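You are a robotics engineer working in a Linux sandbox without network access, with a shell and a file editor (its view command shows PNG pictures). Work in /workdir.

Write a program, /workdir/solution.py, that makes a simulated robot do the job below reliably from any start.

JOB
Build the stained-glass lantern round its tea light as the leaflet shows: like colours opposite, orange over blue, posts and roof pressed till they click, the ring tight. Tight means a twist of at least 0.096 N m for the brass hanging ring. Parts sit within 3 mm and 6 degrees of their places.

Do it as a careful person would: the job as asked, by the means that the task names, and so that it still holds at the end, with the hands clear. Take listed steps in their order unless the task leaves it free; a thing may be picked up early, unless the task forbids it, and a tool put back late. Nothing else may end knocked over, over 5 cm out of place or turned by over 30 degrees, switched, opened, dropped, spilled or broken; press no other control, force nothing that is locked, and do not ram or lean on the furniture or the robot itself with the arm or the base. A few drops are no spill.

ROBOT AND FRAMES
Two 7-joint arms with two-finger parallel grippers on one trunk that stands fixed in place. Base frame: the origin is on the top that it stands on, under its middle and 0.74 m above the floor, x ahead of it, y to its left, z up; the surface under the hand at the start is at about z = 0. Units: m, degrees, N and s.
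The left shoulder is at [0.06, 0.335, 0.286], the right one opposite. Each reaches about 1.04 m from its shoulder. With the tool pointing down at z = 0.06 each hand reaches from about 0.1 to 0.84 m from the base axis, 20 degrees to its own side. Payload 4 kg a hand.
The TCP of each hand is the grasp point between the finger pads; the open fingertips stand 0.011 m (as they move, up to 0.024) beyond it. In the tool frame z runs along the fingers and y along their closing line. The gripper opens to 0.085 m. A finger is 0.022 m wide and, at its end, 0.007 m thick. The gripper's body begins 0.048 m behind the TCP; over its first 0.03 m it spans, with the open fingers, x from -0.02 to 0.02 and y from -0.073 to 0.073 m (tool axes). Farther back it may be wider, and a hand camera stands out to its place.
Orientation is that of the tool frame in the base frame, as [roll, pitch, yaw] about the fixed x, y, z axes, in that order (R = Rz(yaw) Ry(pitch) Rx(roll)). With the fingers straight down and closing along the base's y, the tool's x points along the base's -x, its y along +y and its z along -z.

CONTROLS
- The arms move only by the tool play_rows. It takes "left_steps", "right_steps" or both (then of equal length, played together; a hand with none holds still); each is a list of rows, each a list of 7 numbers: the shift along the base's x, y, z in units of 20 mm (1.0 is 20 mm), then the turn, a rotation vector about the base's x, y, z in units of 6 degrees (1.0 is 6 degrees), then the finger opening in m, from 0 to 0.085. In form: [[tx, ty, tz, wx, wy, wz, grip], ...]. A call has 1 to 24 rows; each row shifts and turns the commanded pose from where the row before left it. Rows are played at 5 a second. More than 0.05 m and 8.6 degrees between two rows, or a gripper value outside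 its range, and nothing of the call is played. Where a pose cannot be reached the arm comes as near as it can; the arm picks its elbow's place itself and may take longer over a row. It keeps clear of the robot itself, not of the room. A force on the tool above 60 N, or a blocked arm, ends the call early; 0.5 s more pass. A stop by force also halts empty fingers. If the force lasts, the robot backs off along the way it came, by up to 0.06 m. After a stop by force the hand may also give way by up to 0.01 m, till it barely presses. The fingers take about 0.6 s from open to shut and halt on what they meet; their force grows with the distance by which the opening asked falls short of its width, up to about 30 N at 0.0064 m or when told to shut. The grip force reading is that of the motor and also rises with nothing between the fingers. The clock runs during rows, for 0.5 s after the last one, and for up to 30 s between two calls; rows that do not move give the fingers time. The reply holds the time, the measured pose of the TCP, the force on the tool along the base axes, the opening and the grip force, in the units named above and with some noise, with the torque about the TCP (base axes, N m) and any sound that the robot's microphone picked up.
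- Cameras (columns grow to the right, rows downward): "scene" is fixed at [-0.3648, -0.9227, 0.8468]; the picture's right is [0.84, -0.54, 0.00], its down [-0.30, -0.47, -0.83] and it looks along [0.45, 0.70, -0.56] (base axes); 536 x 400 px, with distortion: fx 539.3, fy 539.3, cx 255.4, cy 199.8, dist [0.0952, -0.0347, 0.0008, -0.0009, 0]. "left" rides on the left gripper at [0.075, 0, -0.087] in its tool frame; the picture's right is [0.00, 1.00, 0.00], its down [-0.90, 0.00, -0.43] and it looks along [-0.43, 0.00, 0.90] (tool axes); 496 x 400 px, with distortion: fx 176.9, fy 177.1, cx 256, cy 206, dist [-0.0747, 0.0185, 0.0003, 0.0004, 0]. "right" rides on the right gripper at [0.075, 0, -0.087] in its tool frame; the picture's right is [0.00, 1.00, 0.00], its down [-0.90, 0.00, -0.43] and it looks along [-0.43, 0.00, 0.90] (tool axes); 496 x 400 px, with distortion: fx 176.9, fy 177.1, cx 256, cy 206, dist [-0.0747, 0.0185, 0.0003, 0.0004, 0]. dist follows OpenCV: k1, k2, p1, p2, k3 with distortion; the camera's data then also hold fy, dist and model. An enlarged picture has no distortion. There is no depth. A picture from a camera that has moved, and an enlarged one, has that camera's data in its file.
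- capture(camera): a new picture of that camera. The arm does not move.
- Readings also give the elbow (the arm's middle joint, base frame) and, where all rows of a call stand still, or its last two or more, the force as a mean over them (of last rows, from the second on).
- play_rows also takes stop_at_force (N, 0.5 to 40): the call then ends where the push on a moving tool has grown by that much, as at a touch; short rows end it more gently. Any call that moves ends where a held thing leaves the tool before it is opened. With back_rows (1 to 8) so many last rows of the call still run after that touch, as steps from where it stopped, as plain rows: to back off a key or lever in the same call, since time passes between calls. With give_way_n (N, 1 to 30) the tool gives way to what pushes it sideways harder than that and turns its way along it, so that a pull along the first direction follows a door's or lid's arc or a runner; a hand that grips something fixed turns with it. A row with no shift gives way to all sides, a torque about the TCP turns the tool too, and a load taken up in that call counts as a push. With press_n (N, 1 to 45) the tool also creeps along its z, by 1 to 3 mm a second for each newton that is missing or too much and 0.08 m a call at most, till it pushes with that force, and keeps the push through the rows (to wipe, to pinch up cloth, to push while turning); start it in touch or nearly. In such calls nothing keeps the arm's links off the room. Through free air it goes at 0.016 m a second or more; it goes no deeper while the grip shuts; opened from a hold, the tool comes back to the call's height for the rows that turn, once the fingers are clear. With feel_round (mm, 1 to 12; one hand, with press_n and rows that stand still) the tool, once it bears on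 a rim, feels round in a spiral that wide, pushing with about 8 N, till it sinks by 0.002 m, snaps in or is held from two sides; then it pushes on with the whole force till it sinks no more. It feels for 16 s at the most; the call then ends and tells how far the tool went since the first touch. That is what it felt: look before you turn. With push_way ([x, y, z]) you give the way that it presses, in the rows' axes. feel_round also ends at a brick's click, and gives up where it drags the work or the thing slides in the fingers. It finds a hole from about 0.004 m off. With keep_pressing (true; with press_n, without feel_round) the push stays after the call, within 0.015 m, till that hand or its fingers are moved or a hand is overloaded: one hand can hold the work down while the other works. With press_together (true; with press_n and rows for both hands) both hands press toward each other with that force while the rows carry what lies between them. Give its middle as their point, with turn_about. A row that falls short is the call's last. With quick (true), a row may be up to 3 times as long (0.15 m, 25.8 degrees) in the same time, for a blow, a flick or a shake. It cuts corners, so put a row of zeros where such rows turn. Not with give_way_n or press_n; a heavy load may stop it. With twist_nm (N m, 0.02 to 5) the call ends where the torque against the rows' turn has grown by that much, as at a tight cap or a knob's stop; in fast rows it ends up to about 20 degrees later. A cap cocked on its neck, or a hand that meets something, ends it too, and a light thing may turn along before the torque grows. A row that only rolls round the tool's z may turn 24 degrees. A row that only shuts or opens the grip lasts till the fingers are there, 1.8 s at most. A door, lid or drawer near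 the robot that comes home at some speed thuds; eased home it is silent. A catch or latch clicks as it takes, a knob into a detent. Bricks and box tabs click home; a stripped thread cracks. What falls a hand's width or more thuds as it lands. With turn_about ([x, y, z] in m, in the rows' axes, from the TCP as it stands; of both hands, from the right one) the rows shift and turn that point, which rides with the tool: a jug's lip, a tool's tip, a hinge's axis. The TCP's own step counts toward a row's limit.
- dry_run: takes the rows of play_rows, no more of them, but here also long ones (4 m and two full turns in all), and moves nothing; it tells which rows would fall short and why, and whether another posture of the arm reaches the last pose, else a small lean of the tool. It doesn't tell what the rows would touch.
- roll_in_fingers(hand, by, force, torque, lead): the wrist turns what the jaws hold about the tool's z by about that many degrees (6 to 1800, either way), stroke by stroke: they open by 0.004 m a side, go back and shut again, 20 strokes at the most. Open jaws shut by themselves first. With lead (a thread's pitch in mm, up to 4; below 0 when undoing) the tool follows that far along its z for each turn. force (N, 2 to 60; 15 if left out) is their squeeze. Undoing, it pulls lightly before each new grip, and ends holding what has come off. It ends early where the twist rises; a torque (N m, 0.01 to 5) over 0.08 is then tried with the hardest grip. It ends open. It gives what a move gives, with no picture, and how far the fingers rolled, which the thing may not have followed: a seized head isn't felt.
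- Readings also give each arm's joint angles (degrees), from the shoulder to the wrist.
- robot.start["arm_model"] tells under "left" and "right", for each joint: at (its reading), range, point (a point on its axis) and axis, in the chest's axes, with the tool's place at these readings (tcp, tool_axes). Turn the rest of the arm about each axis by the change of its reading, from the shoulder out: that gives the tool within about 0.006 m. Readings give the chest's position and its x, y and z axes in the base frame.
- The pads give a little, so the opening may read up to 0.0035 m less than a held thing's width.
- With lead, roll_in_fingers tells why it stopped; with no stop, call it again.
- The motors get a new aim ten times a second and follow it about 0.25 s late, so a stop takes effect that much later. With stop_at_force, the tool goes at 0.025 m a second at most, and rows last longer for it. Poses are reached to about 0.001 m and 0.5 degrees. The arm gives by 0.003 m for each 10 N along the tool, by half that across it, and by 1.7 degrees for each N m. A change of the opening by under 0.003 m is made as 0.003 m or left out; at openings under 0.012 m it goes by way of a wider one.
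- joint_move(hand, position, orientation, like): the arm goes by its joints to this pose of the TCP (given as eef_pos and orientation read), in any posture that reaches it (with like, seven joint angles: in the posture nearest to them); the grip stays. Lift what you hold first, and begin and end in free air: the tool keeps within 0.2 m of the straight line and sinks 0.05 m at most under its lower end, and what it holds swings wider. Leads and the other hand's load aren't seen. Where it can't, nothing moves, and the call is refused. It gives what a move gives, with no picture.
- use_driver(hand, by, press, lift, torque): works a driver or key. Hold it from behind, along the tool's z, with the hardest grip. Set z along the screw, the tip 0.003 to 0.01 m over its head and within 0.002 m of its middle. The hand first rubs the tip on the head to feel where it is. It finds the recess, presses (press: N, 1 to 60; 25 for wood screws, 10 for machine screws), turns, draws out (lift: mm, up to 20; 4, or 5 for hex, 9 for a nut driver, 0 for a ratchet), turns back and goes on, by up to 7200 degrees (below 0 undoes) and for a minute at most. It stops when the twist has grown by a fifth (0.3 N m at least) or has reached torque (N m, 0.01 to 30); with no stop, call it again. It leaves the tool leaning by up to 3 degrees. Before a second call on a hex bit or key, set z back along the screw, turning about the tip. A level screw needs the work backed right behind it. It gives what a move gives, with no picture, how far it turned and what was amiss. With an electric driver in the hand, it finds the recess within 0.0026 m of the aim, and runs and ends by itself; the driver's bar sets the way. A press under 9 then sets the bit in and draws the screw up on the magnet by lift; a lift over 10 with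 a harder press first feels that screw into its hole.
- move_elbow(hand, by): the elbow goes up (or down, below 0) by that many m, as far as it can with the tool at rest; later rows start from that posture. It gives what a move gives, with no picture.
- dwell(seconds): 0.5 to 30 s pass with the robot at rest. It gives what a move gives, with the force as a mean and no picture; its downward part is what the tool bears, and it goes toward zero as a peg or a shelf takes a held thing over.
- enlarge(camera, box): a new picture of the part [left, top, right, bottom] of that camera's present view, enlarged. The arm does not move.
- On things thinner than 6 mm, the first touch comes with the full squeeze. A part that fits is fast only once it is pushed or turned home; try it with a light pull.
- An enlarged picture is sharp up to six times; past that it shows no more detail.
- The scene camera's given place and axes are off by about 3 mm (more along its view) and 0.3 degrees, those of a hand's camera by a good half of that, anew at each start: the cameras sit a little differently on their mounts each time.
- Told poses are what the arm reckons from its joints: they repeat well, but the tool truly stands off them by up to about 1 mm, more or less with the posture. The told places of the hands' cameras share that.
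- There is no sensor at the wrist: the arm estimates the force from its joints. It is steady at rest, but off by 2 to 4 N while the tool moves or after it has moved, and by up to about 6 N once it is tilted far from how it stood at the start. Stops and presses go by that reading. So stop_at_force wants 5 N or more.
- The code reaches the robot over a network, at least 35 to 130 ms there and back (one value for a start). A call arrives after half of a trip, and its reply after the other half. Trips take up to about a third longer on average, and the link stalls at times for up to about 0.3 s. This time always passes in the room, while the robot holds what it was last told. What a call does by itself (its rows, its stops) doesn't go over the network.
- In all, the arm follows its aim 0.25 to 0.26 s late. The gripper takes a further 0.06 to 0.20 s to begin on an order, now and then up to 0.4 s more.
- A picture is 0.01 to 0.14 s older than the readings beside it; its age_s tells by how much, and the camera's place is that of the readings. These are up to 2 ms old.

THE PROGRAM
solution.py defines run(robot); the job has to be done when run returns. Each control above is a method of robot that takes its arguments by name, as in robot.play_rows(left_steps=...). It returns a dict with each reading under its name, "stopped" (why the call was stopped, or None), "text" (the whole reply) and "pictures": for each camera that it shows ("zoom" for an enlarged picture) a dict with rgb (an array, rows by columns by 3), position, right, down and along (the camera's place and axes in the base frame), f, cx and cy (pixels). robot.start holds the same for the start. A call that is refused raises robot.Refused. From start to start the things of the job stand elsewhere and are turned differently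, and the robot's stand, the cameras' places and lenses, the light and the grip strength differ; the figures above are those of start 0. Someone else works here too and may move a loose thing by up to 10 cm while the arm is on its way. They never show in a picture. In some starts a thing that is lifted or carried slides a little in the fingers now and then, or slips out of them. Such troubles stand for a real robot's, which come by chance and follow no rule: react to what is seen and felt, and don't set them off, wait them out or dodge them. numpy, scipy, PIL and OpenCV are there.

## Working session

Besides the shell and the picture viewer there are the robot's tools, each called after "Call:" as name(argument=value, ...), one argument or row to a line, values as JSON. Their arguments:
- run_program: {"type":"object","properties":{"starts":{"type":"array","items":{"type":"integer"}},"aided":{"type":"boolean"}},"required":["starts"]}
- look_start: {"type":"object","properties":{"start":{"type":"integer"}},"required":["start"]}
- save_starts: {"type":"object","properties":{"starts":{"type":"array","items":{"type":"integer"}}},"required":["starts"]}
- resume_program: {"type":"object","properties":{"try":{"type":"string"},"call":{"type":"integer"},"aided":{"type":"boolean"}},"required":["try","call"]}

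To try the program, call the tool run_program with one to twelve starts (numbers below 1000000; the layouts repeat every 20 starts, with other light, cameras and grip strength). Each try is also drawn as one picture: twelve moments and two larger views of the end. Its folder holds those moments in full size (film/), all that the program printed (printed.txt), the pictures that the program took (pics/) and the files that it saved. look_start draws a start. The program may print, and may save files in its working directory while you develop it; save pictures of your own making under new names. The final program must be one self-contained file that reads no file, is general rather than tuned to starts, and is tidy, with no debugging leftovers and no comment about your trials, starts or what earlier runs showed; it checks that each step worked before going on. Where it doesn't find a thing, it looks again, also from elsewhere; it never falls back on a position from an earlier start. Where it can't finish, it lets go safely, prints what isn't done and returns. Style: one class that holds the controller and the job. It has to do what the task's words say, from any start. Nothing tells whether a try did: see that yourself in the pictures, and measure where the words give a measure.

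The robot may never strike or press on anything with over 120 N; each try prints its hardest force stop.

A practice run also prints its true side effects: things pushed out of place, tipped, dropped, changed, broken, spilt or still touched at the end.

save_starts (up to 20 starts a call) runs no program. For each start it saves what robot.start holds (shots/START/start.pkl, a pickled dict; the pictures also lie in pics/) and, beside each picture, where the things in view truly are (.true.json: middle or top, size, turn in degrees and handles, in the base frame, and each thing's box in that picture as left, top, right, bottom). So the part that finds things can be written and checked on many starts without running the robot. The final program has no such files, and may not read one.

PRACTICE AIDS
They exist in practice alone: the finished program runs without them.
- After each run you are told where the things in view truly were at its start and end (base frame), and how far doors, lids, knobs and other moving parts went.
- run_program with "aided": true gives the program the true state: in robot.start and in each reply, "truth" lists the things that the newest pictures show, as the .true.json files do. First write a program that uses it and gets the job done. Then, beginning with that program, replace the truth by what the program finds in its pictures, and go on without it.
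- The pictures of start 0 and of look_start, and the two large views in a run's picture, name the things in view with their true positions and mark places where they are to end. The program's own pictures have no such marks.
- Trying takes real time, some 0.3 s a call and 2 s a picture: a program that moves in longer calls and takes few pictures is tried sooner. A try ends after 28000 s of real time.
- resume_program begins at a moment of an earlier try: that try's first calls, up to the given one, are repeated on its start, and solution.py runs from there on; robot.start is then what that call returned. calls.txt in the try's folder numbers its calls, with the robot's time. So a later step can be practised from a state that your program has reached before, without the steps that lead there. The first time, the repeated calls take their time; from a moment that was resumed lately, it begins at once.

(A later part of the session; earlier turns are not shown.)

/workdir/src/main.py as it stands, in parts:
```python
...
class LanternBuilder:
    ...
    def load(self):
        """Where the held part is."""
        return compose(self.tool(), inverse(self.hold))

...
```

Call:
run_program(
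  starts=[507,510,511,513,515,516,517,518,519,520,521,522],
)

```text
start 507: the program ran to its end; ended at 917 s after 689 calls; force stops 0; side effects: none; picture: runs/034_start507/film.png
truly, at the start (base frame, m): white tea light middle [0.32, 0.2, 0.023], turned -90.0 degrees; tall blue pane middle [0.213, 0.065, 0.045], turned 0.0 degrees; grey glazing bar middle [0.213, 0.245, 0.028], turned 0.0 degrees; short orange pane middle [0.213, -0.165, 0.035], turned 0.0 degrees; tall blue pane middle [0.213, 0.11, 0.045], turned 0.0 degrees; grey glazing bar middle [0.213, 0.285, 0.028], turned 0.0 degrees; short orange pane middle [0.213, -0.21, 0.035], turned 0.0 degrees; tall green pane middle [0.213, 0.155, 0.045], turned 0.0 degrees; grey glazing bar middle [0.213, 0.325, 0.028], turned 0.0 degrees; short red pane middle [0.213, -0.255, 0.035], turned 0.0 degrees; tall green pane middle [0.213, 0.2, 0.045], turned 0.0 degrees; grey glazing bar middle [0.213, 0.365, 0.028], turned 0.0 degrees; short red pane middle [0.213, -0.3, 0.035], turned 0.0 degrees; grooved lantern post middle [0.273, -0.365, 0.073], turned -90.0 degrees; grooved lantern post middle [0.273, -0.425, 0.073], turned -90.0 degrees; grooved lantern post middle [0.217, -0.365, 0.073], turned -90.0 degrees
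truly, at the end (base frame, m): white tea light middle [0.231, -0.05, 0.037], turned -91.0 degrees; tall blue pane middle [0.188, -0.05, 0.059], turned 90.0 degrees; grey glazing bar middle [0.272, -0.05, 0.09], turned 90.0 degrees; short orange pane middle [0.188, -0.049, 0.111], turned -91.0 degrees; tall blue pane middle [0.272, -0.051, 0.059], turned 90.0 degrees; grey glazing bar middle [0.188, -0.05, 0.09], turned 90.0 degrees; short orange pane middle [0.272, -0.051, 0.111], turned -90.0 degrees; tall green pane middle [0.23, -0.008, 0.059], turned 0.0 degrees; grey glazing bar middle [0.229, -0.092, 0.09], turned 0.0 degrees; short red pane middle [0.229, -0.092, 0.111], turned 0.0 degrees; tall green pane middle [0.229, -0.092, 0.059], turned -1.0 degrees; grey glazing bar middle [0.23, -0.008, 0.09], turned 0.0 degrees; short red pane middle [0.23, -0.008, 0.111], turned -1.0 degrees; grooved lantern post middle [0.272, -0.008, 0.077], turned -90.0 degrees; grooved lantern post middle [0.188, -0.008, 0.077], turned -90.0 degrees; grooved lantern post middle [0.272, -0.092, 0.077], turned -90.0 degrees
The lantern is built.

start 510: the program ran to its end; ended at 1054 s after 709 calls; force stops 0; side effects: none; picture: runs/034_start510/film.png
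truly, at the start (base frame, m): white tea light middle [0.32, 0.2, 0.023], turned -90.0 degrees; tall blue pane middle [0.213, 0.065, 0.045], turned 0.0 degrees; grey glazing bar middle [0.213, 0.245, 0.028], turned 0.0 degrees; short orange pane middle [0.213, -0.165, 0.035], turned 0.0 degrees; tall blue pane middle [0.213, 0.11, 0.045], turned 0.0 degrees; grey glazing bar middle [0.213, 0.285, 0.028], turned 0.0 degrees; short orange pane middle [0.213, -0.21, 0.035], turned 0.0 degrees; tall green pane middle [0.213, 0.155, 0.045], turned 0.0 degrees; grey glazing bar middle [0.213, 0.325, 0.028], turned 0.0 degrees; short red pane middle [0.213, -0.255, 0.035], turned 0.0 degrees; tall green pane middle [0.213, 0.2, 0.045], turned 0.0 degrees; grey glazing bar middle [0.213, 0.365, 0.028], turned 0.0 degrees; short red pane middle [0.213, -0.3, 0.035], turned 0.0 degrees; grooved lantern post middle [0.273, -0.365, 0.073], turned -90.0 degrees; grooved lantern post middle [0.273, -0.425, 0.073], turned -90.0 degrees; grooved lantern post middle [0.217, -0.365, 0.073], turned -90.0 degrees
truly, at the end (base frame, m): white tea light middle [0.23, -0.051, 0.037], turned -90.0 degrees; tall blue pane middle [0.188, -0.05, 0.059], turned 90.0 degrees; grey glazing bar middle [0.272, -0.05, 0.09], turned 90.0 degrees; short orange pane middle [0.189, -0.05, 0.111], turned -90.0 degrees; tall blue pane middle [0.273, -0.05, 0.059], turned 90.0 degrees; grey glazing bar middle [0.189, -0.05, 0.09], turned 90.0 degrees; short orange pane middle [0.272, -0.05, 0.111], turned -90.0 degrees; tall green pane middle [0.23, -0.008, 0.059], turned 0.0 degrees; grey glazing bar middle [0.23, -0.092, 0.09], turned 0.0 degrees; short red pane middle [0.231, -0.092, 0.111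], turned 0.0 degrees; tall green pane middle [0.23, -0.092, 0.059], turned 0.0 degrees; grey glazing bar middle [0.23, -0.008, 0.09], turned 0.0 degrees; short red pane middle [0.23, -0.008, 0.111], turned 0.0 degrees; grooved lantern post middle [0.272, -0.008, 0.077], turned -90.0 degrees; grooved lantern post middle [0.188, -0.008, 0.077], turned -90.0 degrees; grooved lantern post middle [0.272, -0.092, 0.077], turned -90.0 degrees
Stopped: no ring could be found and picked up.
Not done: ring.

start 511: the program ran to its end; ended at 1050 s after 785 calls; force stops 0; side effects: none; picture: runs/034_start511/film.png
truly, at the start (base frame, m): white tea light middle [0.32, 0.2, 0.023], turned -90.0 degrees; tall blue pane middle [0.213, 0.065, 0.045], turned 0.0 degrees; grey glazing bar middle [0.213, 0.245, 0.028], turned 0.0 degrees; short orange pane middle [0.213, -0.165, 0.035], turned 0.0 degrees; tall blue pane middle [0.213, 0.11, 0.045], turned 0.0 degrees; grey glazing bar middle [0.213, 0.285, 0.028], turned 0.0 degrees; short orange pane middle [0.213, -0.21, 0.035], turned 0.0 degrees; tall green pane middle [0.213, 0.155, 0.045], turned 0.0 degrees; grey glazing bar middle [0.213, 0.325, 0.028], turned 0.0 degrees; short red pane middle [0.213, -0.255, 0.035], turned 0.0 degrees; tall green pane middle [0.213, 0.2, 0.045], turned 0.0 degrees; grey glazing bar middle [0.213, 0.365, 0.028], turned 0.0 degrees; short red pane middle [0.213, -0.3, 0.035], turned 0.0 degrees; grooved lantern post middle [0.273, -0.365, 0.073], turned -90.0 degrees; grooved lantern post middle [0.273, -0.425, 0.073], turned -90.0 degrees; grooved lantern post middle [0.217, -0.365, 0.073], turned -90.0 degrees
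truly, at the end (base frame, m): white tea light middle [0.231, -0.051, 0.037], turned -90.0 degrees; tall blue pane middle [0.188, -0.05, 0.059], turned 90.0 degrees; grey glazing bar middle [0.272, -0.05, 0.09], turned 90.0 degrees; short orange pane middle [0.188, -0.05, 0.111], turned -91.0 degrees; tall blue pane middle [0.273, -0.05, 0.059], turned 90.0 degrees; grey glazing bar middle [0.188, -0.05, 0.09], turned 90.0 degrees; short orange pane middle [0.272, -0.05, 0.111], turned -90.0 degrees; tall green pane middle [0.231, -0.008, 0.059], turned 0.0 degrees; grey glazing bar middle [0.23, -0.092, 0.09], turned 0.0 degrees; short red pane middle [0.23, -0.093, 0.111], turned 0.0 degrees; tall green pane middle [0.23, -0.093, 0.059], turned 0.0 degrees; grey glazing bar middle [0.23, -0.008, 0.09], turned 0.0 degrees; short red pane middle [0.231, -0.009, 0.111], turned 0.0 degrees; grooved lantern post middle [0.188, -0.008, 0.077], turned -91.0 degrees; grooved lantern post middle [0.272, -0.092, 0.077], turned -90.0 degrees; grooved lantern post middle [0.188, -0.092, 0.077], turned -90.0 degrees
The lantern is built.

start 513: the program ran to its end; ended at 973 s after 739 calls; force stops 0; side effects: none; picture: runs/034_start513/film.png
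truly, at the start (base frame, m): white tea light middle [0.32, 0.2, 0.023], turned -90.0 degrees; tall blue pane middle [0.213, 0.065, 0.045], turned 0.0 degrees; grey glazing bar middle [0.213, 0.245, 0.028], turned 0.0 degrees; short orange pane middle [0.213, -0.165, 0.035], turned 0.0 degrees; tall blue pane middle [0.213, 0.11, 0.045], turned 0.0 degrees; grey glazing bar middle [0.213, 0.285, 0.028], turned 0.0 degrees; short orange pane middle [0.213, -0.21, 0.035], turned 0.0 degrees; tall green pane middle [0.213, 0.155, 0.045], turned 0.0 degrees; grey glazing bar middle [0.213, 0.325, 0.028], turned 0.0 degrees; short red pane middle [0.213, -0.255, 0.035], turned 0.0 degrees; tall green pane middle [0.213, 0.2, 0.045], turned 0.0 degrees; grey glazing bar middle [0.213, 0.365, 0.028], turned 0.0 degrees; short red pane middle [0.213, -0.3, 0.035], turned 0.0 degrees; grooved lantern post middle [0.273, -0.365, 0.073], turned -90.0 degrees; grooved lantern post middle [0.273, -0.425, 0.073], turned -90.0 degrees; grooved lantern post middle [0.217, -0.365, 0.073], turned -90.0 degrees
truly, at the end (base frame, m): white tea light middle [0.229, -0.05, 0.037], turned -78.0 degrees; tall blue pane middle [0.188, -0.049, 0.059], turned 89.0 degrees; grey glazing bar middle [0.272, -0.05, 0.09], turned 90.0 degrees; short orange pane middle [0.188, -0.049, 0.111], turned -90.0 degrees; tall blue pane middle [0.272, -0.05, 0.059], turned 90.0 degrees; grey glazing bar middle [0.188, -0.05, 0.09], turned 90.0 degrees; short orange pane middle [0.272, -0.051, 0.111], turned -90.0 degrees; tall green pane middle [0.23, -0.008, 0.059], turned -1.0 degrees; grey glazing bar middle [0.23, -0.092, 0.09], turned -1.0 degrees; short red pane middle [0.229, -0.092,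 0.111], turned 0.0 degrees; tall green pane middle [0.23, -0.092, 0.059], turned 0.0 degrees; grey glazing bar middle [0.23, -0.008, 0.09], turned 0.0 degrees; grooved lantern post middle [0.188, -0.008, 0.077], turned -91.0 degrees; grooved lantern post middle [0.272, -0.092, 0.077], turned -90.0 degrees; grooved lantern post middle [0.188, -0.092, 0.077], turned -90.0 degrees; copper lantern roof middle [0.23, -0.05, 0.158], turned -91.0 degrees
The post has slid in the fingers.
The post has slid in the fingers.
The post has slid in the fingers.
The ring has slid in the fingers.
The lantern is built.

start 515: the program ran to its end; ended at 1156 s after 872 calls; force stops 0; side effects: none; picture: runs/034_start515/film.png
truly, at the start (base frame, m): white tea light middle [0.32, 0.2, 0.023], turned -90.0 degrees; tall blue pane middle [0.213, 0.065, 0.045], turned 0.0 degrees; grey glazing bar middle [0.213, 0.245, 0.028], turned 0.0 degrees; short orange pane middle [0.213, -0.165, 0.035], turned 0.0 degrees; tall blue pane middle [0.213, 0.11, 0.045], turned 0.0 degrees; grey glazing bar middle [0.213, 0.285, 0.028], turned 0.0 degrees; short orange pane middle [0.213, -0.21, 0.035], turned 0.0 degrees; tall green pane middle [0.213, 0.155, 0.045], turned 0.0 degrees; grey glazing bar middle [0.213, 0.325, 0.028], turned 0.0 degrees; short red pane middle [0.213, -0.255, 0.035], turned 0.0 degrees; tall green pane middle [0.213, 0.2, 0.045], turned 0.0 degrees; grey glazing bar middle [0.213, 0.365, 0.028], turned 0.0 degrees; short red pane middle [0.213, -0.3, 0.035], turned 0.0 degrees; grooved lantern post middle [0.273, -0.365, 0.073], turned -90.0 degrees; grooved lantern post middle [0.273, -0.425, 0.073], turned -90.0 degrees; grooved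 lantern post middle [0.217, -0.365, 0.073], turned -90.0 degrees
truly, at the end (base frame, m): white tea light middle [0.23, -0.05, 0.037], turned -91.0 degrees; tall blue pane middle [0.188, -0.049, 0.059], turned 90.0 degrees; grey glazing bar middle [0.272, -0.05, 0.09], turned 90.0 degrees; short orange pane middle [0.188, -0.05, 0.111], turned -90.0 degrees; tall blue pane middle [0.272, -0.05, 0.059], turned 90.0 degrees; grey glazing bar middle [0.188, -0.05, 0.09], turned 89.0 degrees; short orange pane middle [0.272, -0.05, 0.111], turned -91.0 degrees; tall green pane middle [0.23, -0.008, 0.059], turned 0.0 degrees; grey glazing bar middle [0.23, -0.092, 0.09], turned -1.0 degrees; short red pane middle [0.229, -0.092, 0.111], turned 0.0 degrees; tall green pane middle [0.229, -0.092, 0.059], turned 0.0 degrees; grey glazing bar middle [0.23, -0.008, 0.09], turned 0.0 degrees; short red pane middle [0.23, -0.008, 0.111], turned 0.0 degrees; grooved lantern post middle [0.272, -0.008, 0.077], turned -90.0 degrees; grooved lantern post middle [0.272, -0.092, 0.077], turned -90.0 degrees; grooved lantern post middle [0.188, -0.092, 0.077], turned 180.0 degrees
The post has slid in the fingers.
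The post has slid in the fingers.
The post has slid in the fingers.
The post has slid in the fingers.
The blue pane has slid in the fingers.
The green pane has slid in the fingers.
The glazing bar has slid in the fingers.
The lantern is built.

start 516: the program ran to its end; ended at 945 s after 723 calls; force stops 0; side effects: none; picture: runs/034_start516/film.png
truly, at the start (base frame, m): white tea light middle [0.32, 0.2, 0.023], turned -90.0 degrees; tall blue pane middle [0.213, 0.065, 0.045], turned 0.0 degrees; grey glazing bar middle [0.213, 0.245, 0.028], turned 0.0 degrees; short orange pane middle [0.213, -0.165, 0.035], turned 0.0 degrees; tall blue pane middle [0.213, 0.11, 0.045], turned 0.0 degrees; grey glazing bar middle [0.213, 0.285, 0.028], turned 0.0 degrees; short orange pane middle [0.213, -0.21, 0.035], turned 0.0 degrees; tall green pane middle [0.213, 0.155, 0.045], turned 0.0 degrees; grey glazing bar middle [0.213, 0.325, 0.028], turned 0.0 degrees; short red pane middle [0.213, -0.255, 0.035], turned 0.0 degrees; tall green pane middle [0.213, 0.2, 0.045], turned 0.0 degrees; grey glazing bar middle [0.213, 0.365, 0.028], turned 0.0 degrees; short red pane middle [0.213, -0.3, 0.035], turned 0.0 degrees; grooved lantern post middle [0.273, -0.365, 0.073], turned -90.0 degrees; grooved lantern post middle [0.273, -0.425, 0.073], turned -90.0 degrees; grooved lantern post middle [0.217, -0.365, 0.073], turned -90.0 degrees
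truly, at the end (base frame, m): white tea light middle [0.23, -0.05, 0.037], turned -79.0 degrees; tall blue pane middle [0.188, -0.049, 0.059], turned 90.0 degrees; grey glazing bar middle [0.272, -0.05, 0.09], turned 90.0 degrees; short orange pane middle [0.189, -0.05, 0.111], turned -90.0 degrees; tall blue pane middle [0.272, -0.049, 0.059], turned 90.0 degrees; grey glazing bar middle [0.188, -0.05, 0.09], turned 90.0 degrees; short orange pane middle [0.273, -0.049, 0.111], turned -90.0 degrees; tall green pane middle [0.23, -0.008, 0.059], turned 0.0 degrees; grey glazing bar middle [0.23, -0.092, 0.09], turned 0.0 degrees; short red pane middle [0.23, -0.092, 0.111], turned 0.0 degrees; tall green pane middle [0.231, -0.092, 0.059], turned 0.0 degrees; grey glazing bar middle [0.23, -0.008, 0.09], turned 0.0 degrees; short red pane middle [0.23, -0.008, 0.111], turned 0.0 degrees; grooved lantern post middle [0.188, -0.008, 0.077], turned -90.0 degrees; grooved lantern post middle [0.272, -0.092, 0.077], turned -90.0 degrees; grooved lantern post middle [0.188, -0.092, 0.077], turned -90.0 degrees
The tea light has slid in the fingers.
The orange pane has slid in the fingers.
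The lantern is built.

start 517: the program ran to its end; ended at 965 s after 752 calls; force stops 0; side effects: none; picture: runs/034_start517/film.png
truly, at the start (base frame, m): white tea light middle [0.32, 0.2, 0.023], turned -90.0 degrees; tall blue pane middle [0.213, 0.065, 0.045], turned 0.0 degrees; grey glazing bar middle [0.213, 0.245, 0.028], turned 0.0 degrees; short orange pane middle [0.213, -0.165, 0.035], turned 0.0 degrees; tall blue pane middle [0.213, 0.11, 0.045], turned 0.0 degrees; grey glazing bar middle [0.213, 0.285, 0.028], turned 0.0 degrees; short orange pane middle [0.213, -0.21, 0.035], turned 0.0 degrees; tall green pane middle [0.213, 0.155, 0.045], turned 0.0 degrees; grey glazing bar middle [0.213, 0.325, 0.028], turned 0.0 degrees; short red pane middle [0.213, -0.255, 0.035], turned 0.0 degrees; tall green pane middle [0.213, 0.2, 0.045], turned 0.0 degrees; grey glazing bar middle [0.213, 0.365, 0.028], turned 0.0 degrees; short red pane middle [0.213, -0.3, 0.035], turned 0.0 degrees; grooved lantern post middle [0.273, -0.365, 0.073], turned -90.0 degrees; grooved lantern post middle [0.273, -0.425, 0.073], turned -90.0 degrees; grooved lantern post middle [0.217, -0.365, 0.073], turned -90.0 degrees
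truly, at the end (base frame, m): white tea light middle [0.23, -0.05, 0.037], turned -90.0 degrees; tall blue pane middle [0.188, -0.05, 0.059], turned 90.0 degrees; grey glazing bar middle [0.272, -0.051, 0.09], turned 89.0 degrees; short orange pane middle [0.188, -0.05, 0.111], turned -91.0 degrees; tall blue pane middle [0.272, -0.051, 0.059], turned 89.0 degrees; grey glazing bar middle [0.188, -0.05, 0.09], turned 90.0 degrees; short orange pane middle [0.272, -0.051, 0.111], turned -91.0 degrees; tall green pane middle [0.23, -0.008, 0.059], turned 0.0 degrees; grey glazing bar middle [0.229, -0.092, 0.09], turned 0.0 degrees; short red pane middle [0.23, -0.092, 0.111], turned 0.0 degrees; tall green pane middle [0.229, -0.092, 0.059], turned 0.0 degrees; grey glazing bar middle [0.231, -0.008, 0.09], turned 0.0 degrees; short red pane middle [0.231, -0.008, 0.111], turned 0.0 degrees; grooved lantern post middle [0.188, -0.008, 0.077], turned -91.0 degrees; grooved lantern post middle [0.272, -0.092, 0.077], turned -91.0 degrees; grooved lantern post middle [0.188, -0.092, 0.077], turned -90.0 degrees
The red pane has slid in the fingers.
The roof has slid in the fingers.
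The lantern is built.

start 518: the program ran to its end; ended at 963 s after 735 calls; force stops 0; side effects: none; picture: runs/034_start518/film.png
truly, at the start (base frame, m): white tea light middle [0.32, 0.2, 0.023], turned -90.0 degrees; tall blue pane middle [0.213, 0.065, 0.045], turned 0.0 degrees; grey glazing bar middle [0.213, 0.245, 0.028], turned 0.0 degrees; short orange pane middle [0.213, -0.165, 0.035], turned 0.0 degrees; tall blue pane middle [0.213, 0.11, 0.045], turned 0.0 degrees; grey glazing bar middle [0.213, 0.285, 0.028], turned 0.0 degrees; short orange pane middle [0.213, -0.21, 0.035], turned 0.0 degrees; tall green pane middle [0.213, 0.155, 0.045], turned 0.0 degrees; grey glazing bar middle [0.213, 0.325, 0.028], turned 0.0 degrees; short red pane middle [0.213, -0.255, 0.035], turned 0.0 degrees; tall green pane middle [0.213, 0.2, 0.045], turned 0.0 degrees; grey glazing bar middle [0.213, 0.365, 0.028], turned 0.0 degrees; short red pane middle [0.213, -0.3, 0.035], turned 0.0 degrees; grooved lantern post middle [0.273, -0.365, 0.073], turned -90.0 degrees; grooved lantern post middle [0.273, -0.425, 0.073], turned -90.0 degrees; grooved lantern post middle [0.217, -0.365, 0.073], turned -90.0 degrees
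truly, at the end (base frame, m): white tea light middle [0.231, -0.05, 0.037], turned -91.0 degrees; tall blue pane middle [0.188, -0.05, 0.059], turned 90.0 degrees; grey glazing bar middle [0.272, -0.05, 0.09], turned 90.0 degrees; short orange pane middle [0.188, -0.05, 0.111], turned -91.0 degrees; tall blue pane middle [0.272, -0.05, 0.059], turned 90.0 degrees; grey glazing bar middle [0.188, -0.05, 0.09], turned 90.0 degrees; short orange pane middle [0.272, -0.05, 0.111], turned -91.0 degrees; tall green pane middle [0.231, -0.008, 0.059], turned 0.0 degrees; grey glazing bar middle [0.23, -0.092, 0.09], turned 0.0 degrees; short red pane middle [0.23, -0.092, 0.111], turned 0.0 degrees; tall green pane middle [0.23, -0.092, 0.059], turned 0.0 degrees; grey glazing bar middle [0.23, -0.008, 0.09], turned 0.0 degrees; short red pane middle [0.231, -0.008, 0.111], turned 0.0 degrees; grooved lantern post middle [0.188, -0.008, 0.077], turned -90.0 degrees; grooved lantern post middle [0.272, -0.092, 0.077], turned -90.0 degrees; grooved lantern post middle [0.188, -0.092, 0.077], turned -90.0 degrees
The post has slid in the fingers.
The blue pane has slid in the fingers.
The glazing bar has slid in the fingers.
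The lantern is built.

start 519: the program ran to its end; ended at 959 s after 760 calls; force stops 0; side effects: none; picture: runs/034_start519/film.png
truly, at the start (base frame, m): white tea light middle [0.32, 0.2, 0.023], turned -90.0 degrees; tall blue pane middle [0.213, 0.065, 0.045], turned 0.0 degrees; grey glazing bar middle [0.213, 0.245, 0.028], turned 0.0 degrees; short orange pane middle [0.213, -0.165, 0.035], turned 0.0 degrees; tall blue pane middle [0.213, 0.11, 0.045], turned 0.0 degrees; grey glazing bar middle [0.213, 0.285, 0.028], turned 0.0 degrees; short orange pane middle [0.213, -0.21, 0.035], turned 0.0 degrees; tall green pane middle [0.213, 0.155, 0.045], turned 0.0 degrees; grey glazing bar middle [0.213, 0.325, 0.028], turned 0.0 degrees; short red pane middle [0.213, -0.255, 0.035], turned 0.0 degrees; tall green pane middle [0.213, 0.2, 0.045], turned 0.0 degrees; grey glazing bar middle [0.213, 0.365, 0.028], turned 0.0 degrees; short red pane middle [0.213, -0.3, 0.035], turned 0.0 degrees; grooved lantern post middle [0.273, -0.365, 0.073], turned -90.0 degrees; grooved lantern post middle [0.273, -0.425, 0.073], turned -90.0 degrees; grooved lantern post middle [0.217, -0.365, 0.073], turned -90.0 degrees
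truly, at the end (base frame, m): white tea light middle [0.23, -0.05, 0.037], turned -90.0 degrees; tall blue pane middle [0.187, -0.05, 0.059], turned 90.0 degrees; grey glazing bar middle [0.272, -0.05, 0.09], turned 90.0 degrees; short orange pane middle [0.188, -0.05, 0.111], turned -90.0 degrees; tall blue pane middle [0.272, -0.05, 0.059], turned 90.0 degrees; grey glazing bar middle [0.188, -0.05, 0.09], turned 90.0 degrees; short orange pane middle [0.272, -0.05, 0.111], turned -90.0 degrees; tall green pane middle [0.229, -0.008, 0.059], turned 0.0 degrees; grey glazing bar middle [0.229, -0.092, 0.09], turned 0.0 degrees; short red pane middle [0.23, -0.092, 0.111], turned 0.0 degrees; tall green pane middle [0.23, -0.092, 0.059], turned 0.0 degrees; grey glazing bar middle [0.229, -0.008, 0.09], turned 0.0 degrees; grooved lantern post middle [0.188, -0.008, 0.077], turned -90.0 degrees; grooved lantern post middle [0.272, -0.092, 0.077], turned -91.0 degrees; grooved lantern post middle [0.188, -0.092, 0.077], turned -90.0 degrees; copper lantern roof middle [0.23, -0.05, 0.158], turned -90.0 degrees
The red pane has slid in the fingers.
The lantern is built.

start 520: the program ran to its end; ended at 956 s after 712 calls; force stops 0; side effects: none; picture: runs/034_start520/film.png
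truly, at the start (base frame, m): white tea light middle [0.32, 0.2, 0.023], turned -90.0 degrees; tall blue pane middle [0.213, 0.065, 0.045], turned 0.0 degrees; grey glazing bar middle [0.213, 0.245, 0.028], turned 0.0 degrees; short orange pane middle [0.213, -0.165, 0.035], turned 0.0 degrees; tall blue pane middle [0.213, 0.11, 0.045], turned 0.0 degrees; grey glazing bar middle [0.213, 0.285, 0.028], turned 0.0 degrees; short orange pane middle [0.213, -0.21, 0.035], turned 0.0 degrees; tall green pane middle [0.213, 0.155, 0.045], turned 0.0 degrees; grey glazing bar middle [0.213, 0.325, 0.028], turned 0.0 degrees; short red pane middle [0.213, -0.255, 0.035], turned 0.0 degrees; tall green pane middle [0.213, 0.2, 0.045], turned 0.0 degrees; grey glazing bar middle [0.213, 0.365, 0.028], turned 0.0 degrees; short red pane middle [0.213, -0.3, 0.035], turned 0.0 degrees; grooved lantern post middle [0.273, -0.365, 0.073], turned -90.0 degrees; grooved lantern post middle [0.273, -0.425, 0.073], turned -90.0 degrees; grooved lantern post middle [0.217, -0.365, 0.073], turned -90.0 degrees
truly, at the end (base frame, m): white tea light middle [0.231, -0.05, 0.037], turned -98.0 degrees; tall blue pane middle [0.188, -0.049, 0.059], turned 90.0 degrees; grey glazing bar middle [0.272, -0.05, 0.09], turned 90.0 degrees; short orange pane middle [0.189, -0.05, 0.111], turned -90.0 degrees; tall blue pane middle [0.272, -0.05, 0.059], turned 90.0 degrees; grey glazing bar middle [0.188, -0.049, 0.09], turned 90.0 degrees; short orange pane middle [0.273, -0.05, 0.111], turned -90.0 degrees; tall green pane middle [0.231, -0.008, 0.059], turned 0.0 degrees; grey glazing bar middle [0.23, -0.092, 0.09], turned -1.0 degrees; short red pane middle [0.23, -0.091, 0.111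], turned 0.0 degrees; tall green pane middle [0.23, -0.092, 0.059], turned 0.0 degrees; grey glazing bar middle [0.23, -0.007, 0.09], turned 0.0 degrees; grooved lantern post middle [0.272, -0.092, 0.077], turned -90.0 degrees; grooved lantern post middle [0.188, -0.092, 0.077], turned -90.0 degrees; copper lantern roof middle [0.23, -0.05, 0.158], turned -90.0 degrees; brass hanging ring middle [0.23, -0.05, 0.202], turned 0.0 degrees
The lantern is built.

start 521: the program ran to its end; ended at 1078 s after 814 calls; force stops 0; side effects: none; picture: runs/034_start521/film.png
truly, at the start (base frame, m): white tea light middle [0.32, 0.2, 0.023], turned -90.0 degrees; tall blue pane middle [0.213, 0.065, 0.045], turned 0.0 degrees; grey glazing bar middle [0.213, 0.245, 0.028], turned 0.0 degrees; short orange pane middle [0.213, -0.165, 0.035], turned 0.0 degrees; tall blue pane middle [0.213, 0.11, 0.045], turned 0.0 degrees; grey glazing bar middle [0.213, 0.285, 0.028], turned 0.0 degrees; short orange pane middle [0.213, -0.21, 0.035], turned 0.0 degrees; tall green pane middle [0.213, 0.155, 0.045], turned 0.0 degrees; grey glazing bar middle [0.213, 0.325, 0.028], turned 0.0 degrees; short red pane middle [0.213, -0.255, 0.035], turned 0.0 degrees; tall green pane middle [0.213, 0.2, 0.045], turned 0.0 degrees; grey glazing bar middle [0.213, 0.365, 0.028], turned 0.0 degrees; short red pane middle [0.213, -0.3, 0.035], turned 0.0 degrees; grooved lantern post middle [0.273, -0.365, 0.073], turned -90.0 degrees; grooved lantern post middle [0.273, -0.425, 0.073], turned -90.0 degrees; grooved lantern post middle [0.217, -0.365, 0.073], turned -90.0 degrees
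truly, at the end (base frame, m): white tea light middle [0.231, -0.05, 0.037], turned -90.0 degrees; tall blue pane middle [0.188, -0.05, 0.059], turned 90.0 degrees; grey glazing bar middle [0.272, -0.05, 0.09], turned 90.0 degrees; short orange pane middle [0.188, -0.05, 0.111], turned -90.0 degrees; tall blue pane middle [0.272, -0.05, 0.059], turned 90.0 degrees; grey glazing bar middle [0.188, -0.05, 0.09], turned 90.0 degrees; short orange pane middle [0.272, -0.05, 0.111], turned -90.0 degrees; tall green pane middle [0.23, -0.092, 0.059], turned 0.0 degrees; grey glazing bar middle [0.23, -0.092, 0.09], turned 0.0 degrees; short red pane middle [0.23, -0.092, 0.111], turned 0.0 degrees; tall green pane middle [0.23, -0.008, 0.059], turned 0.0 degrees; grey glazing bar middle [0.231, -0.008, 0.09], turned 0.0 degrees; short red pane middle [0.231, -0.008, 0.111], turned 0.0 degrees; grooved lantern post middle [0.189, -0.008, 0.077], turned -90.0 degrees; grooved lantern post middle [0.272, -0.092, 0.077], turned -90.0 degrees; grooved lantern post middle [0.188, -0.092, 0.077], turned -90.0 degrees
The post has slid in the fingers.
The post has slid in the fingers.
The blue pane has slid in the fingers.
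The green pane has slipped out of the fingers.
The green pane has slid in the fingers.
The glazing bar has slid in the fingers.
The orange pane has slid in the fingers.
The lantern is built.

start 522: the program ran to its end; ended at 1132 s after 866 calls; force stops 0; side effects: none; picture: runs/034_start522/film.png
truly, at the start (base frame, m): white tea light middle [0.32, 0.2, 0.023], turned -90.0 degrees; tall blue pane middle [0.213, 0.065, 0.045], turned 0.0 degrees; grey glazing bar middle [0.213, 0.245, 0.028], turned 0.0 degrees; short orange pane middle [0.213, -0.165, 0.035], turned 0.0 degrees; tall blue pane middle [0.213, 0.11, 0.045], turned 0.0 degrees; grey glazing bar middle [0.213, 0.285, 0.028], turned 0.0 degrees; short orange pane middle [0.213, -0.21, 0.035], turned 0.0 degrees; tall green pane middle [0.213, 0.155, 0.045], turned 0.0 degrees; grey glazing bar middle [0.213, 0.325, 0.028], turned 0.0 degrees; short red pane middle [0.213, -0.255, 0.035], turned 0.0 degrees; tall green pane middle [0.213, 0.2, 0.045], turned 0.0 degrees; grey glazing bar middle [0.213, 0.365, 0.028], turned 0.0 degrees; short red pane middle [0.213, -0.3, 0.035], turned 0.0 degrees; grooved lantern post middle [0.273, -0.365, 0.073], turned -90.0 degrees; grooved lantern post middle [0.273, -0.425, 0.073], turned -90.0 degrees; grooved lantern post middle [0.217, -0.365, 0.073], turned -90.0 degrees
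truly, at the end (base frame, m): white tea light middle [0.23, -0.05, 0.037], turned -90.0 degrees; tall blue pane middle [0.272, -0.05, 0.059], turned 90.0 degrees; grey glazing bar middle [0.272, -0.05, 0.09], turned 90.0 degrees; short orange pane middle [0.188, -0.05, 0.111], turned -90.0 degrees; tall blue pane middle [0.188, -0.05, 0.059], turned -91.0 degrees; grey glazing bar middle [0.188, -0.05, 0.09], turned 90.0 degrees; short orange pane middle [0.272, -0.05, 0.111], turned -90.0 degrees; tall green pane middle [0.23, -0.008, 0.059], turned 0.0 degrees; grey glazing bar middle [0.23, -0.092, 0.09], turned 0.0 degrees; short red pane middle [0.23, -0.092, 0.111], turned 0.0 degrees; tall green pane middle [0.23, -0.092, 0.059], turned -1.0 degrees; grey glazing bar middle [0.231, -0.008, 0.09], turned 0.0 degrees; short red pane middle [0.231, -0.008, 0.111], turned 0.0 degrees; grooved lantern post middle [0.188, -0.008, 0.077], turned -90.0 degrees; grooved lantern post middle [0.272, -0.092, 0.077], turned -91.0 degrees; grooved lantern post middle [0.188, -0.092, 0.077], turned -90.0 degrees
The blue pane has slid in the fingers.
The blue pane has slipped out of the fingers.
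The green pane has slid in the fingers.
The green pane has slipped out of the fingers.
The green pane has slid in the fingers.
The green pane has slid in the fingers.
The orange pane has slid in the fingers.
The lantern is built.
```

```bash
cd /workdir; ls runs/034_start510; ls runs/034_start510/pics | tail -90 | grep png | tr '\n' ' '; tail -5 runs/034_start510/calls.txt
```

```text
calls.txt
film
film.png
pics
printed.txt
solution.py
497_zoom.png 502_zoom.png 505_zoom.png 507_zoom.png 517_zoom.png 519_zoom.png 521_zoom.png 526_zoom.png 529_zoom.png 531_zoom.png 553_zoom.png 556_zoom.png 559_zoom.png 562_zoom.png 565_zoom.png 568_zoom.png 571_zoom.png 584_zoom.png 587_zoom.png 590_zoom.png 593_zoom.png 608_zoom.png 611_zoom.png 614_zoom.png 617_zoom.png 636_zoom.png 639_zoom.png 642_zoom.png 645_zoom.png 664_zoom.png 667_zoom.png 670_zoom.png 673_zoom.png 692_zoom.png 695_zoom.png 698_zoom.png 701_zoom.png 715_zoom.png 719_zoom.png 722_zoom.png 725_zoom.png 743_zoom.png 746_zoom.png 750_zoom.png 753_zoom.png 705 1045.1 s play_rows
706 1046.3 s play_rows
707 1047.9 s play_rows
708 1052.8 s play_rows
709 1053.8 s play_rows
```

```bash
cd /workdir; python3 - <<'E'
import cv2,numpy as np
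ims=[]
for n in (553,556,559,562,565,568,571,584,587,590,593,608):
    im=cv2.resize(cv2.imread(f'runs/034_start510/pics/{n}_zoom.png'),(496,400)); cv2.putText(im,str(n),(5,20),0,0.6,(255,255,255),2); ims.append(im)
cv2.imwrite('/tmp/m.png',np.vstack([np.hstack(ims[i:i+4]) for i in range(0,12,4)]))
E
cat runs/034_start510/pics/559_zoom.json
```

```text
{"position": [0.3184, 0.2036, 0.1808], "right": [-1.0, 0.0056, 0.0052], "down": [0.0074, 0.901, 0.4337], "along": [-0.0023, 0.4337, -0.901], "f": 1049.1, "cx": 259.9, "cy": 161.1, "age_s": 0.043}
```

View /tmp/m.png

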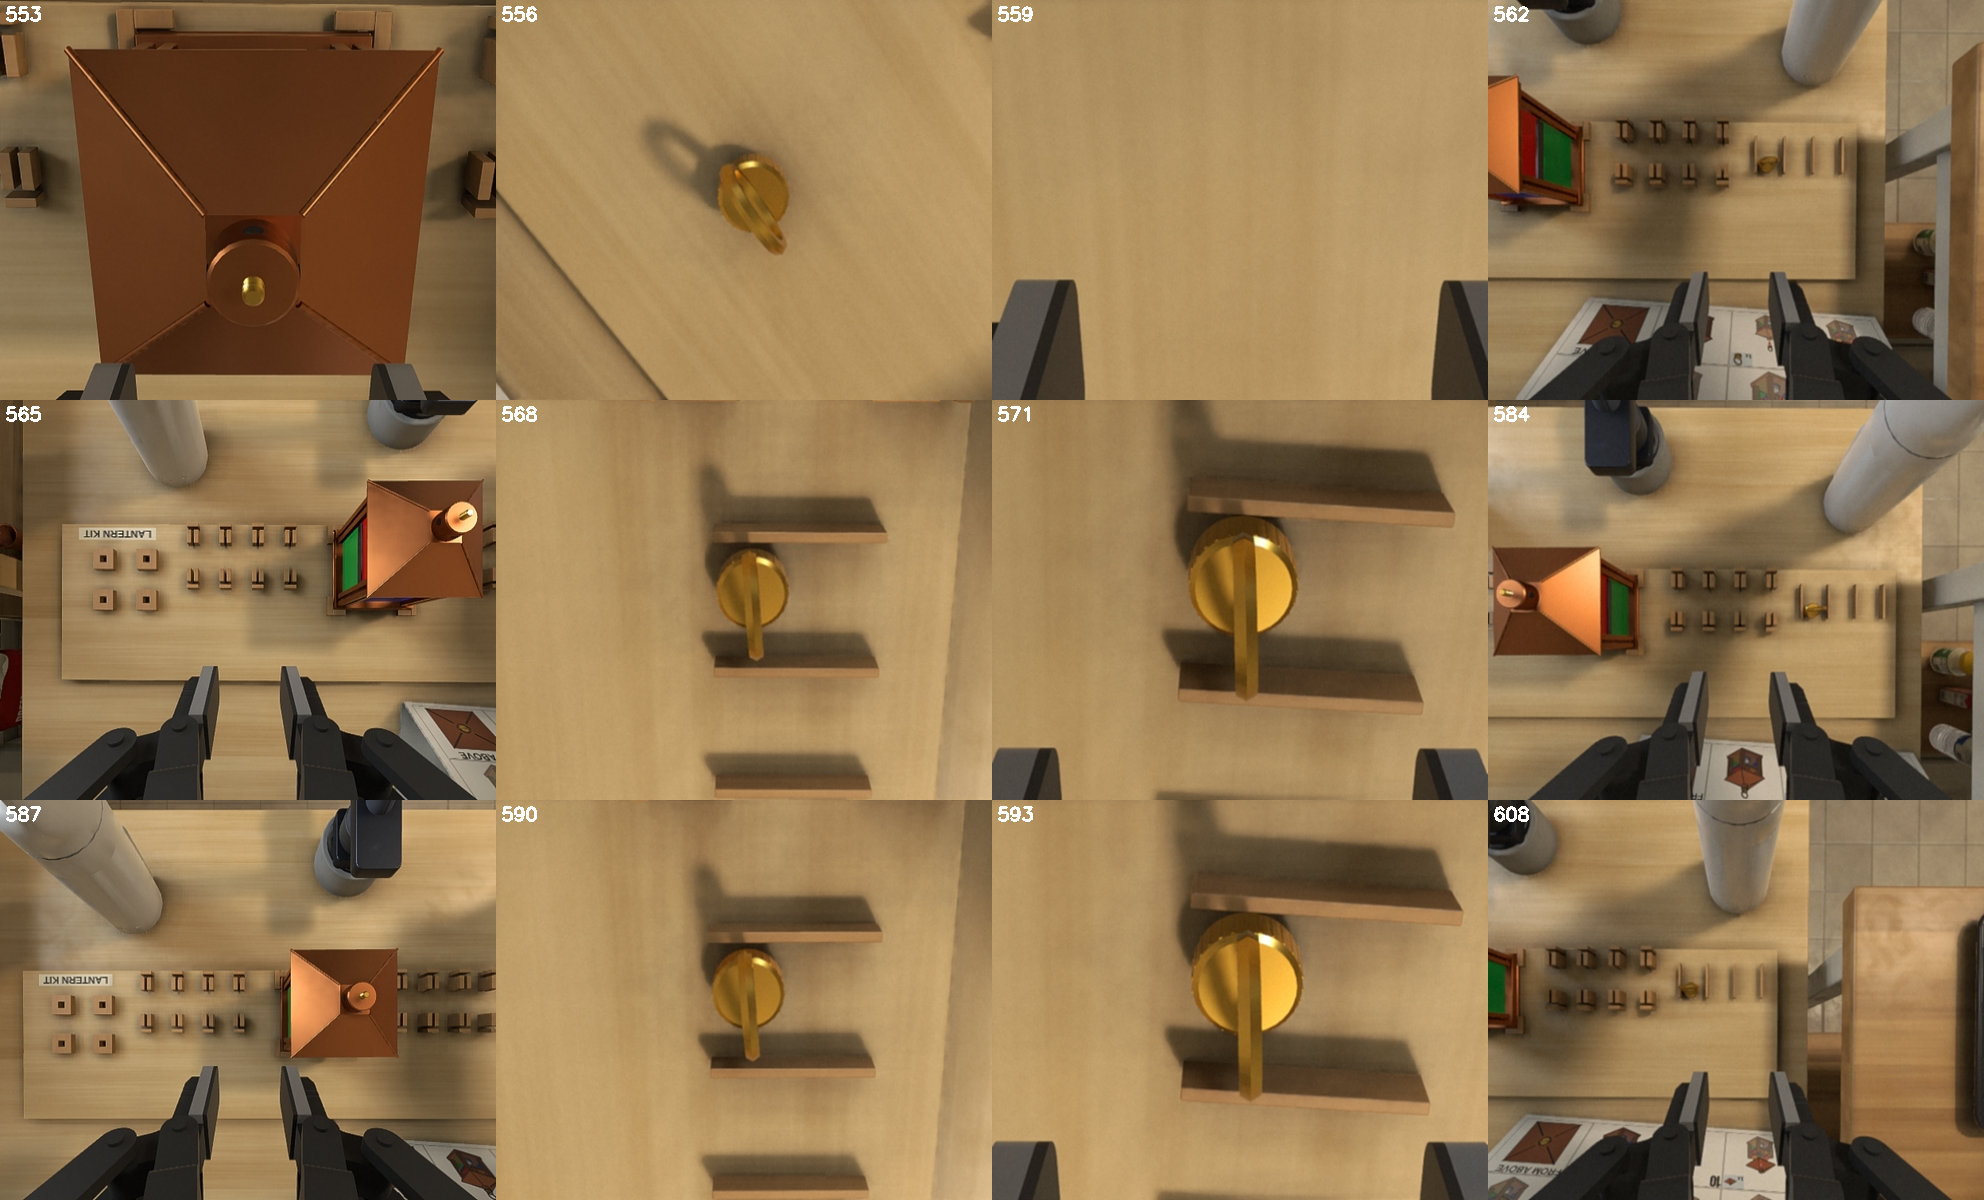

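```bash
cd /workdir; python3 - <<'E'
import cv2,numpy as np
ims=[]
for n in (614,617,642,645,670,673,698,701,722,725,750,753):
    im=cv2.resize(cv2.imread(f'runs/034_start510/pics/{n}_zoom.png'),(372,300)); cv2.putText(im,str(n),(5,20),0,0.6,(255,255,255),2); ims.append(im)
cv2.imwrite('/tmp/m.png',np.vstack([np.hstack(ims[i:i+4]) for i in range(0,12,4)]))
E
awk '$1>=548 && $1<=625{printf "%s:%s%s ",$1,$2,($4=="enlarge"?"E":($4=="play_rows"?"":$4))}' runs/034_start510/calls.txt; for n in 571 617 645 753; do cat runs/034_start510/pics/${n}_zoom.json; echo; done
```

```text
548:774.2 549:775.2 550:776.0 551:776.9 552:778.1 553:779.7 554:784.5 555:784.6E 556:786.6 557:788.6 558:788.6E 559:790.7 560:794.3 561:794.3E 562:801.0 563:802.0 564:802.1E 565:802.9 566:803.9 567:804.7 568:806.4 569:807.6 570:809.5 571:810.6 572:811.6 573:812.4 574:813.6 575:814.8 576:816.4 577:821.4 578:823.4 579:824.3move_elbow 580:829.9joint_move 581:832.7 582:832.8E 583:835.2 584:838.2 585:838.3E 586:840.9 587:844.7 588:844.8E 589:851.3 590:852.3 591:852.4E 592:853.3 593:854.3 594:855.0 595:856.7 596:857.9 597:859.7 598:860.8 599:861.8 600:862.5 601:863.9 602:865.1 603:866.7 604:871.9 605:873.4 606:874.3move_elbow 607:880.0joint_move 608:882.0 609:882.1E 610:884.6 611:886.7 612:886.8E 613:889.4 614:893.0 615:893.0E 616:899.6 617:900.6 618:900.6E 619:901.5 620:902.5 621:903.3 622:904.5 623:905.7 624:907.5 625:908.6 {"position": [0.2343, 0.185, 0.2084], "right": [-0.998, -0.0634, 0.0072], "down": [-0.0539, 0.8998, 0.4328], "along": [-0.034, 0.4315, -0.9015], "f": 1033.7, "cx": 239.0, "cy": 229.5, "age_s": 0.025}
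{"position": [0.2342, 0.1841, 0.2083], "right": [-0.998, -0.0638, 0.0017], "down": [-0.0568, 0.9003, 0.4314], "along": [-0.0291, 0.4305, -0.9021], "f": 1050.4, "cx": 235.9, "cy": 226.8, "age_s": 0.043}
{"position": [0.2375, 0.1855, 0.2073], "right": [-0.9951, -0.0988, 0.0068], "down": [-0.0864, 0.8985, 0.4305], "along": [-0.0487, 0.4278, -0.9026], "f": 1049.3, "cx": 238.8, "cy": 226.8, "age_s": 0.038}
{"position": [0.2378, 0.1849, 0.2073], "right": [-0.9955, -0.0953, 0.0054], "down": [-0.0837, 0.8985, 0.4309], "along": [-0.046, 0.4285, -0.9023], "f": 1035.1, "cx": 236.1, "cy": 223.6, "age_s": 0.025}
```

View /tmp/m.png

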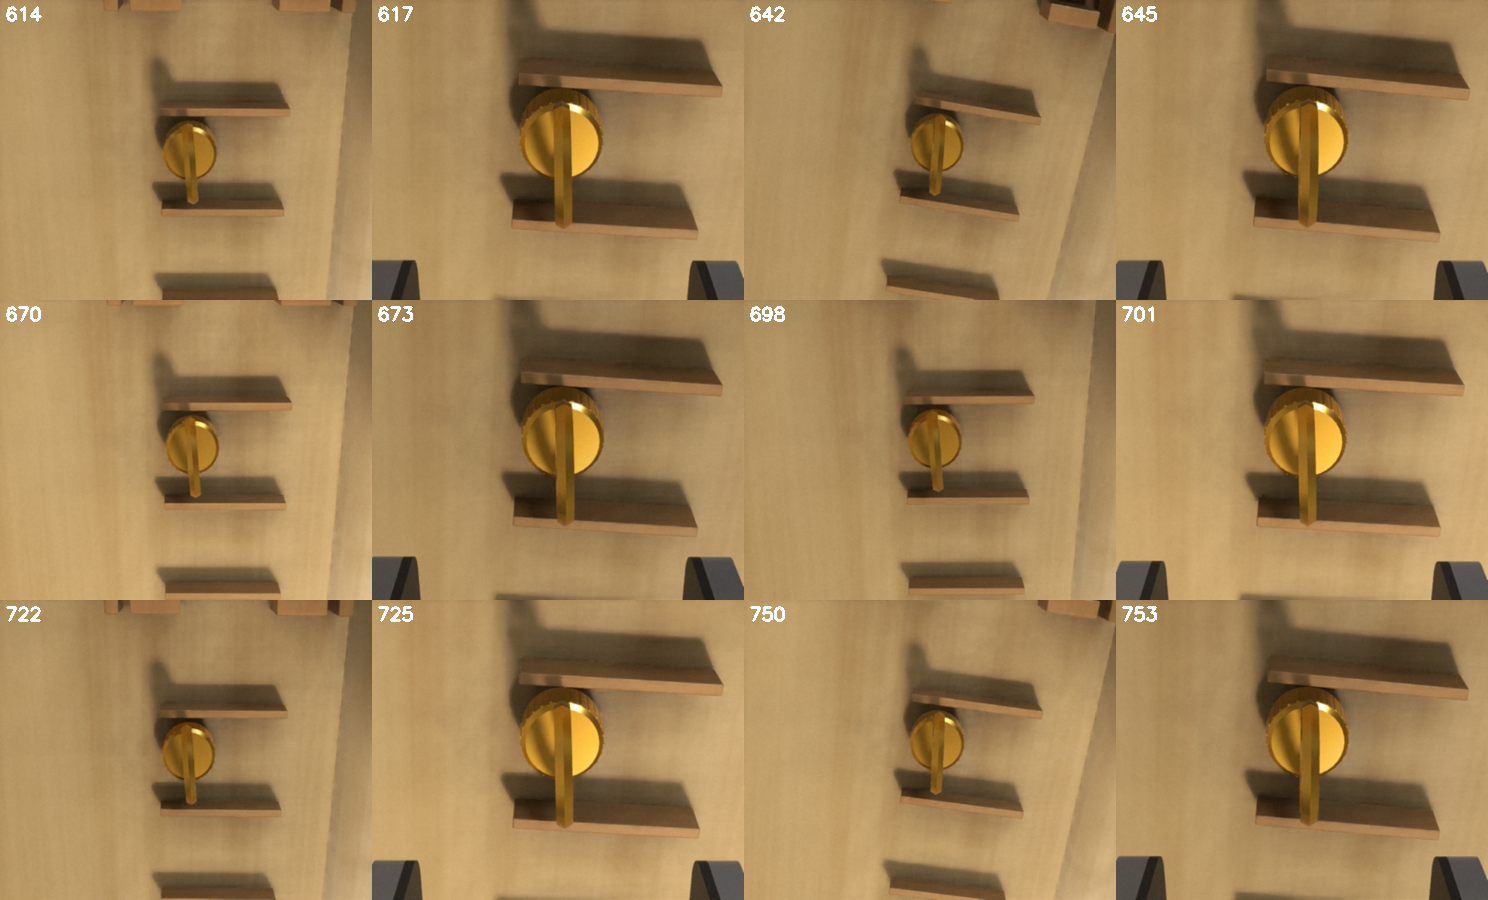

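```bash
cd /workdir; for d in runs/0{10,13,17,18,24,28,31,32,33}_start*; do [ -f $d/log.txt ] && grep -H -m1 -B1 "inspect -> None" $d/log.txt | sed -E 's/ +/ /g' | cut -c6-150; done; grep -E "M p[0-9]+_18_inspect" runs/024_start16/log.txt | head -6 | cut -c1-120; python3 - <<'E'
import pickle,glob,numpy as np
s=pickle.load(open(sorted(glob.glob('shots/*/start.pkl'))[0],'rb'))
for j in s['arm_model']['left']['joints'] if 'joints' in s['arm_model']['left'] else s['arm_model']['left']: print(j)
E
```

```text
013_start2/log.txt- M p008_00_inspect q=0.02 at [322.9 197.59 12.61] yaw 0.0 change [ 2.36 -2.12 0. 0. 0. 0. ]
013_start2/log.txt: !! #16 step 0 inspect -> None
017_start2/log.txt- M p044_04_inspect q=0.16 at [277.08 -97.13 16.9 ] yaw -8.0 change [-10.45 -0.45 0. 0. 0. -8.18]
017_start2/log.txt: !! #193 step 4 inspect -> None
017_start7/log.txt- M p110_14_inspect q=0.10 at [407.34 400.17 15. ] yaw -8.8 change [ 7.22 -11.69 0. 0. 0. 1.09]
017_start7/log.txt: !! #479 step 14 inspect -> None
018_start5/log.txt- M p012_00_inspect q=0.02 at [320.63 200.29 15.1 ] yaw 0.0 change [ 0.3 -0.02 0. 0. 0. 0. ]
018_start5/log.txt: !! #38 step 0 inspect -> None
018_start6/log.txt- M p012_00_inspect q=0.02 at [319.68 199.92 14.7 ] yaw 0.0 change [ 0.48 -0.28 0. 0. 0. 0. ]
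018_start6/log.txt: !! #38 step 0 inspect -> None
024_start16/log.txt- M p148_18_inspect q=0.03 at [320.1 275.06 14.4 ] yaw 90.1 change [-2.89 0.19 0. 0. 0. -0.76]
024_start16/log.txt: !! #663 step 18 inspect -> None
024_start18/log.txt- M p012_00_inspect q=0.02 at [321.69 197.67 14.7 ] yaw -0.0 change [ 1.67 -1.91 0. 0. 0. 0. ]
024_start18/log.txt: !! #38 step 0 inspect -> None
024_start22/log.txt- M p070_03_inspect q=0.08 at [343.17 132.87 17.1 ] yaw -1.1 change [ 7.84 10.38 0. 0. 0. -1.03]
024_start22/log.txt: !! #342 step 3 inspect -> None
033_start400/log.txt- M p012_00_inspect q=0.02 at [322.15 197.61 14.7 ] yaw 0.0 change [ 2.24 -1.9 0. 0. 0. 0. ]
033_start400/log.txt: !! #38 step 0 inspect -> None
  M p142_18_inspect q=0.48 at [319.41 278.83  14.4 ] yaw 90.0 change [-1.02 -1.23  0.    0.    0.   -0.13]
  M p143_18_inspect q=0.54 at [319.39 279.12  14.4 ] yaw 90.5 change [0.29 0.01 0.   0.   0.   0.51]
  M p147_18_inspect q=0.39 at [320.24 277.95  14.4 ] yaw 90.8 change [ 0.62 -1.31  0.    0.    0.   45.61]
  M p148_18_inspect q=0.03 at [320.1  275.06  14.4 ] yaw 90.1 change [-2.89  0.19  0.    0.    0.   -0.76]
  M p151_18_inspect q=0.43 at [275.54 194.89  14.4 ] yaw 81.9 change [ 0.36 -0.33  0.    0.    0.   36.76]
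  M p152_18_inspect q=0.53 at [276.24 195.23  14.4 ] yaw 82.8 change [ 0.43 -0.64  0.    0.    0.    0.91]
at
range
point
axis
slides
tcp
tool_axes
```

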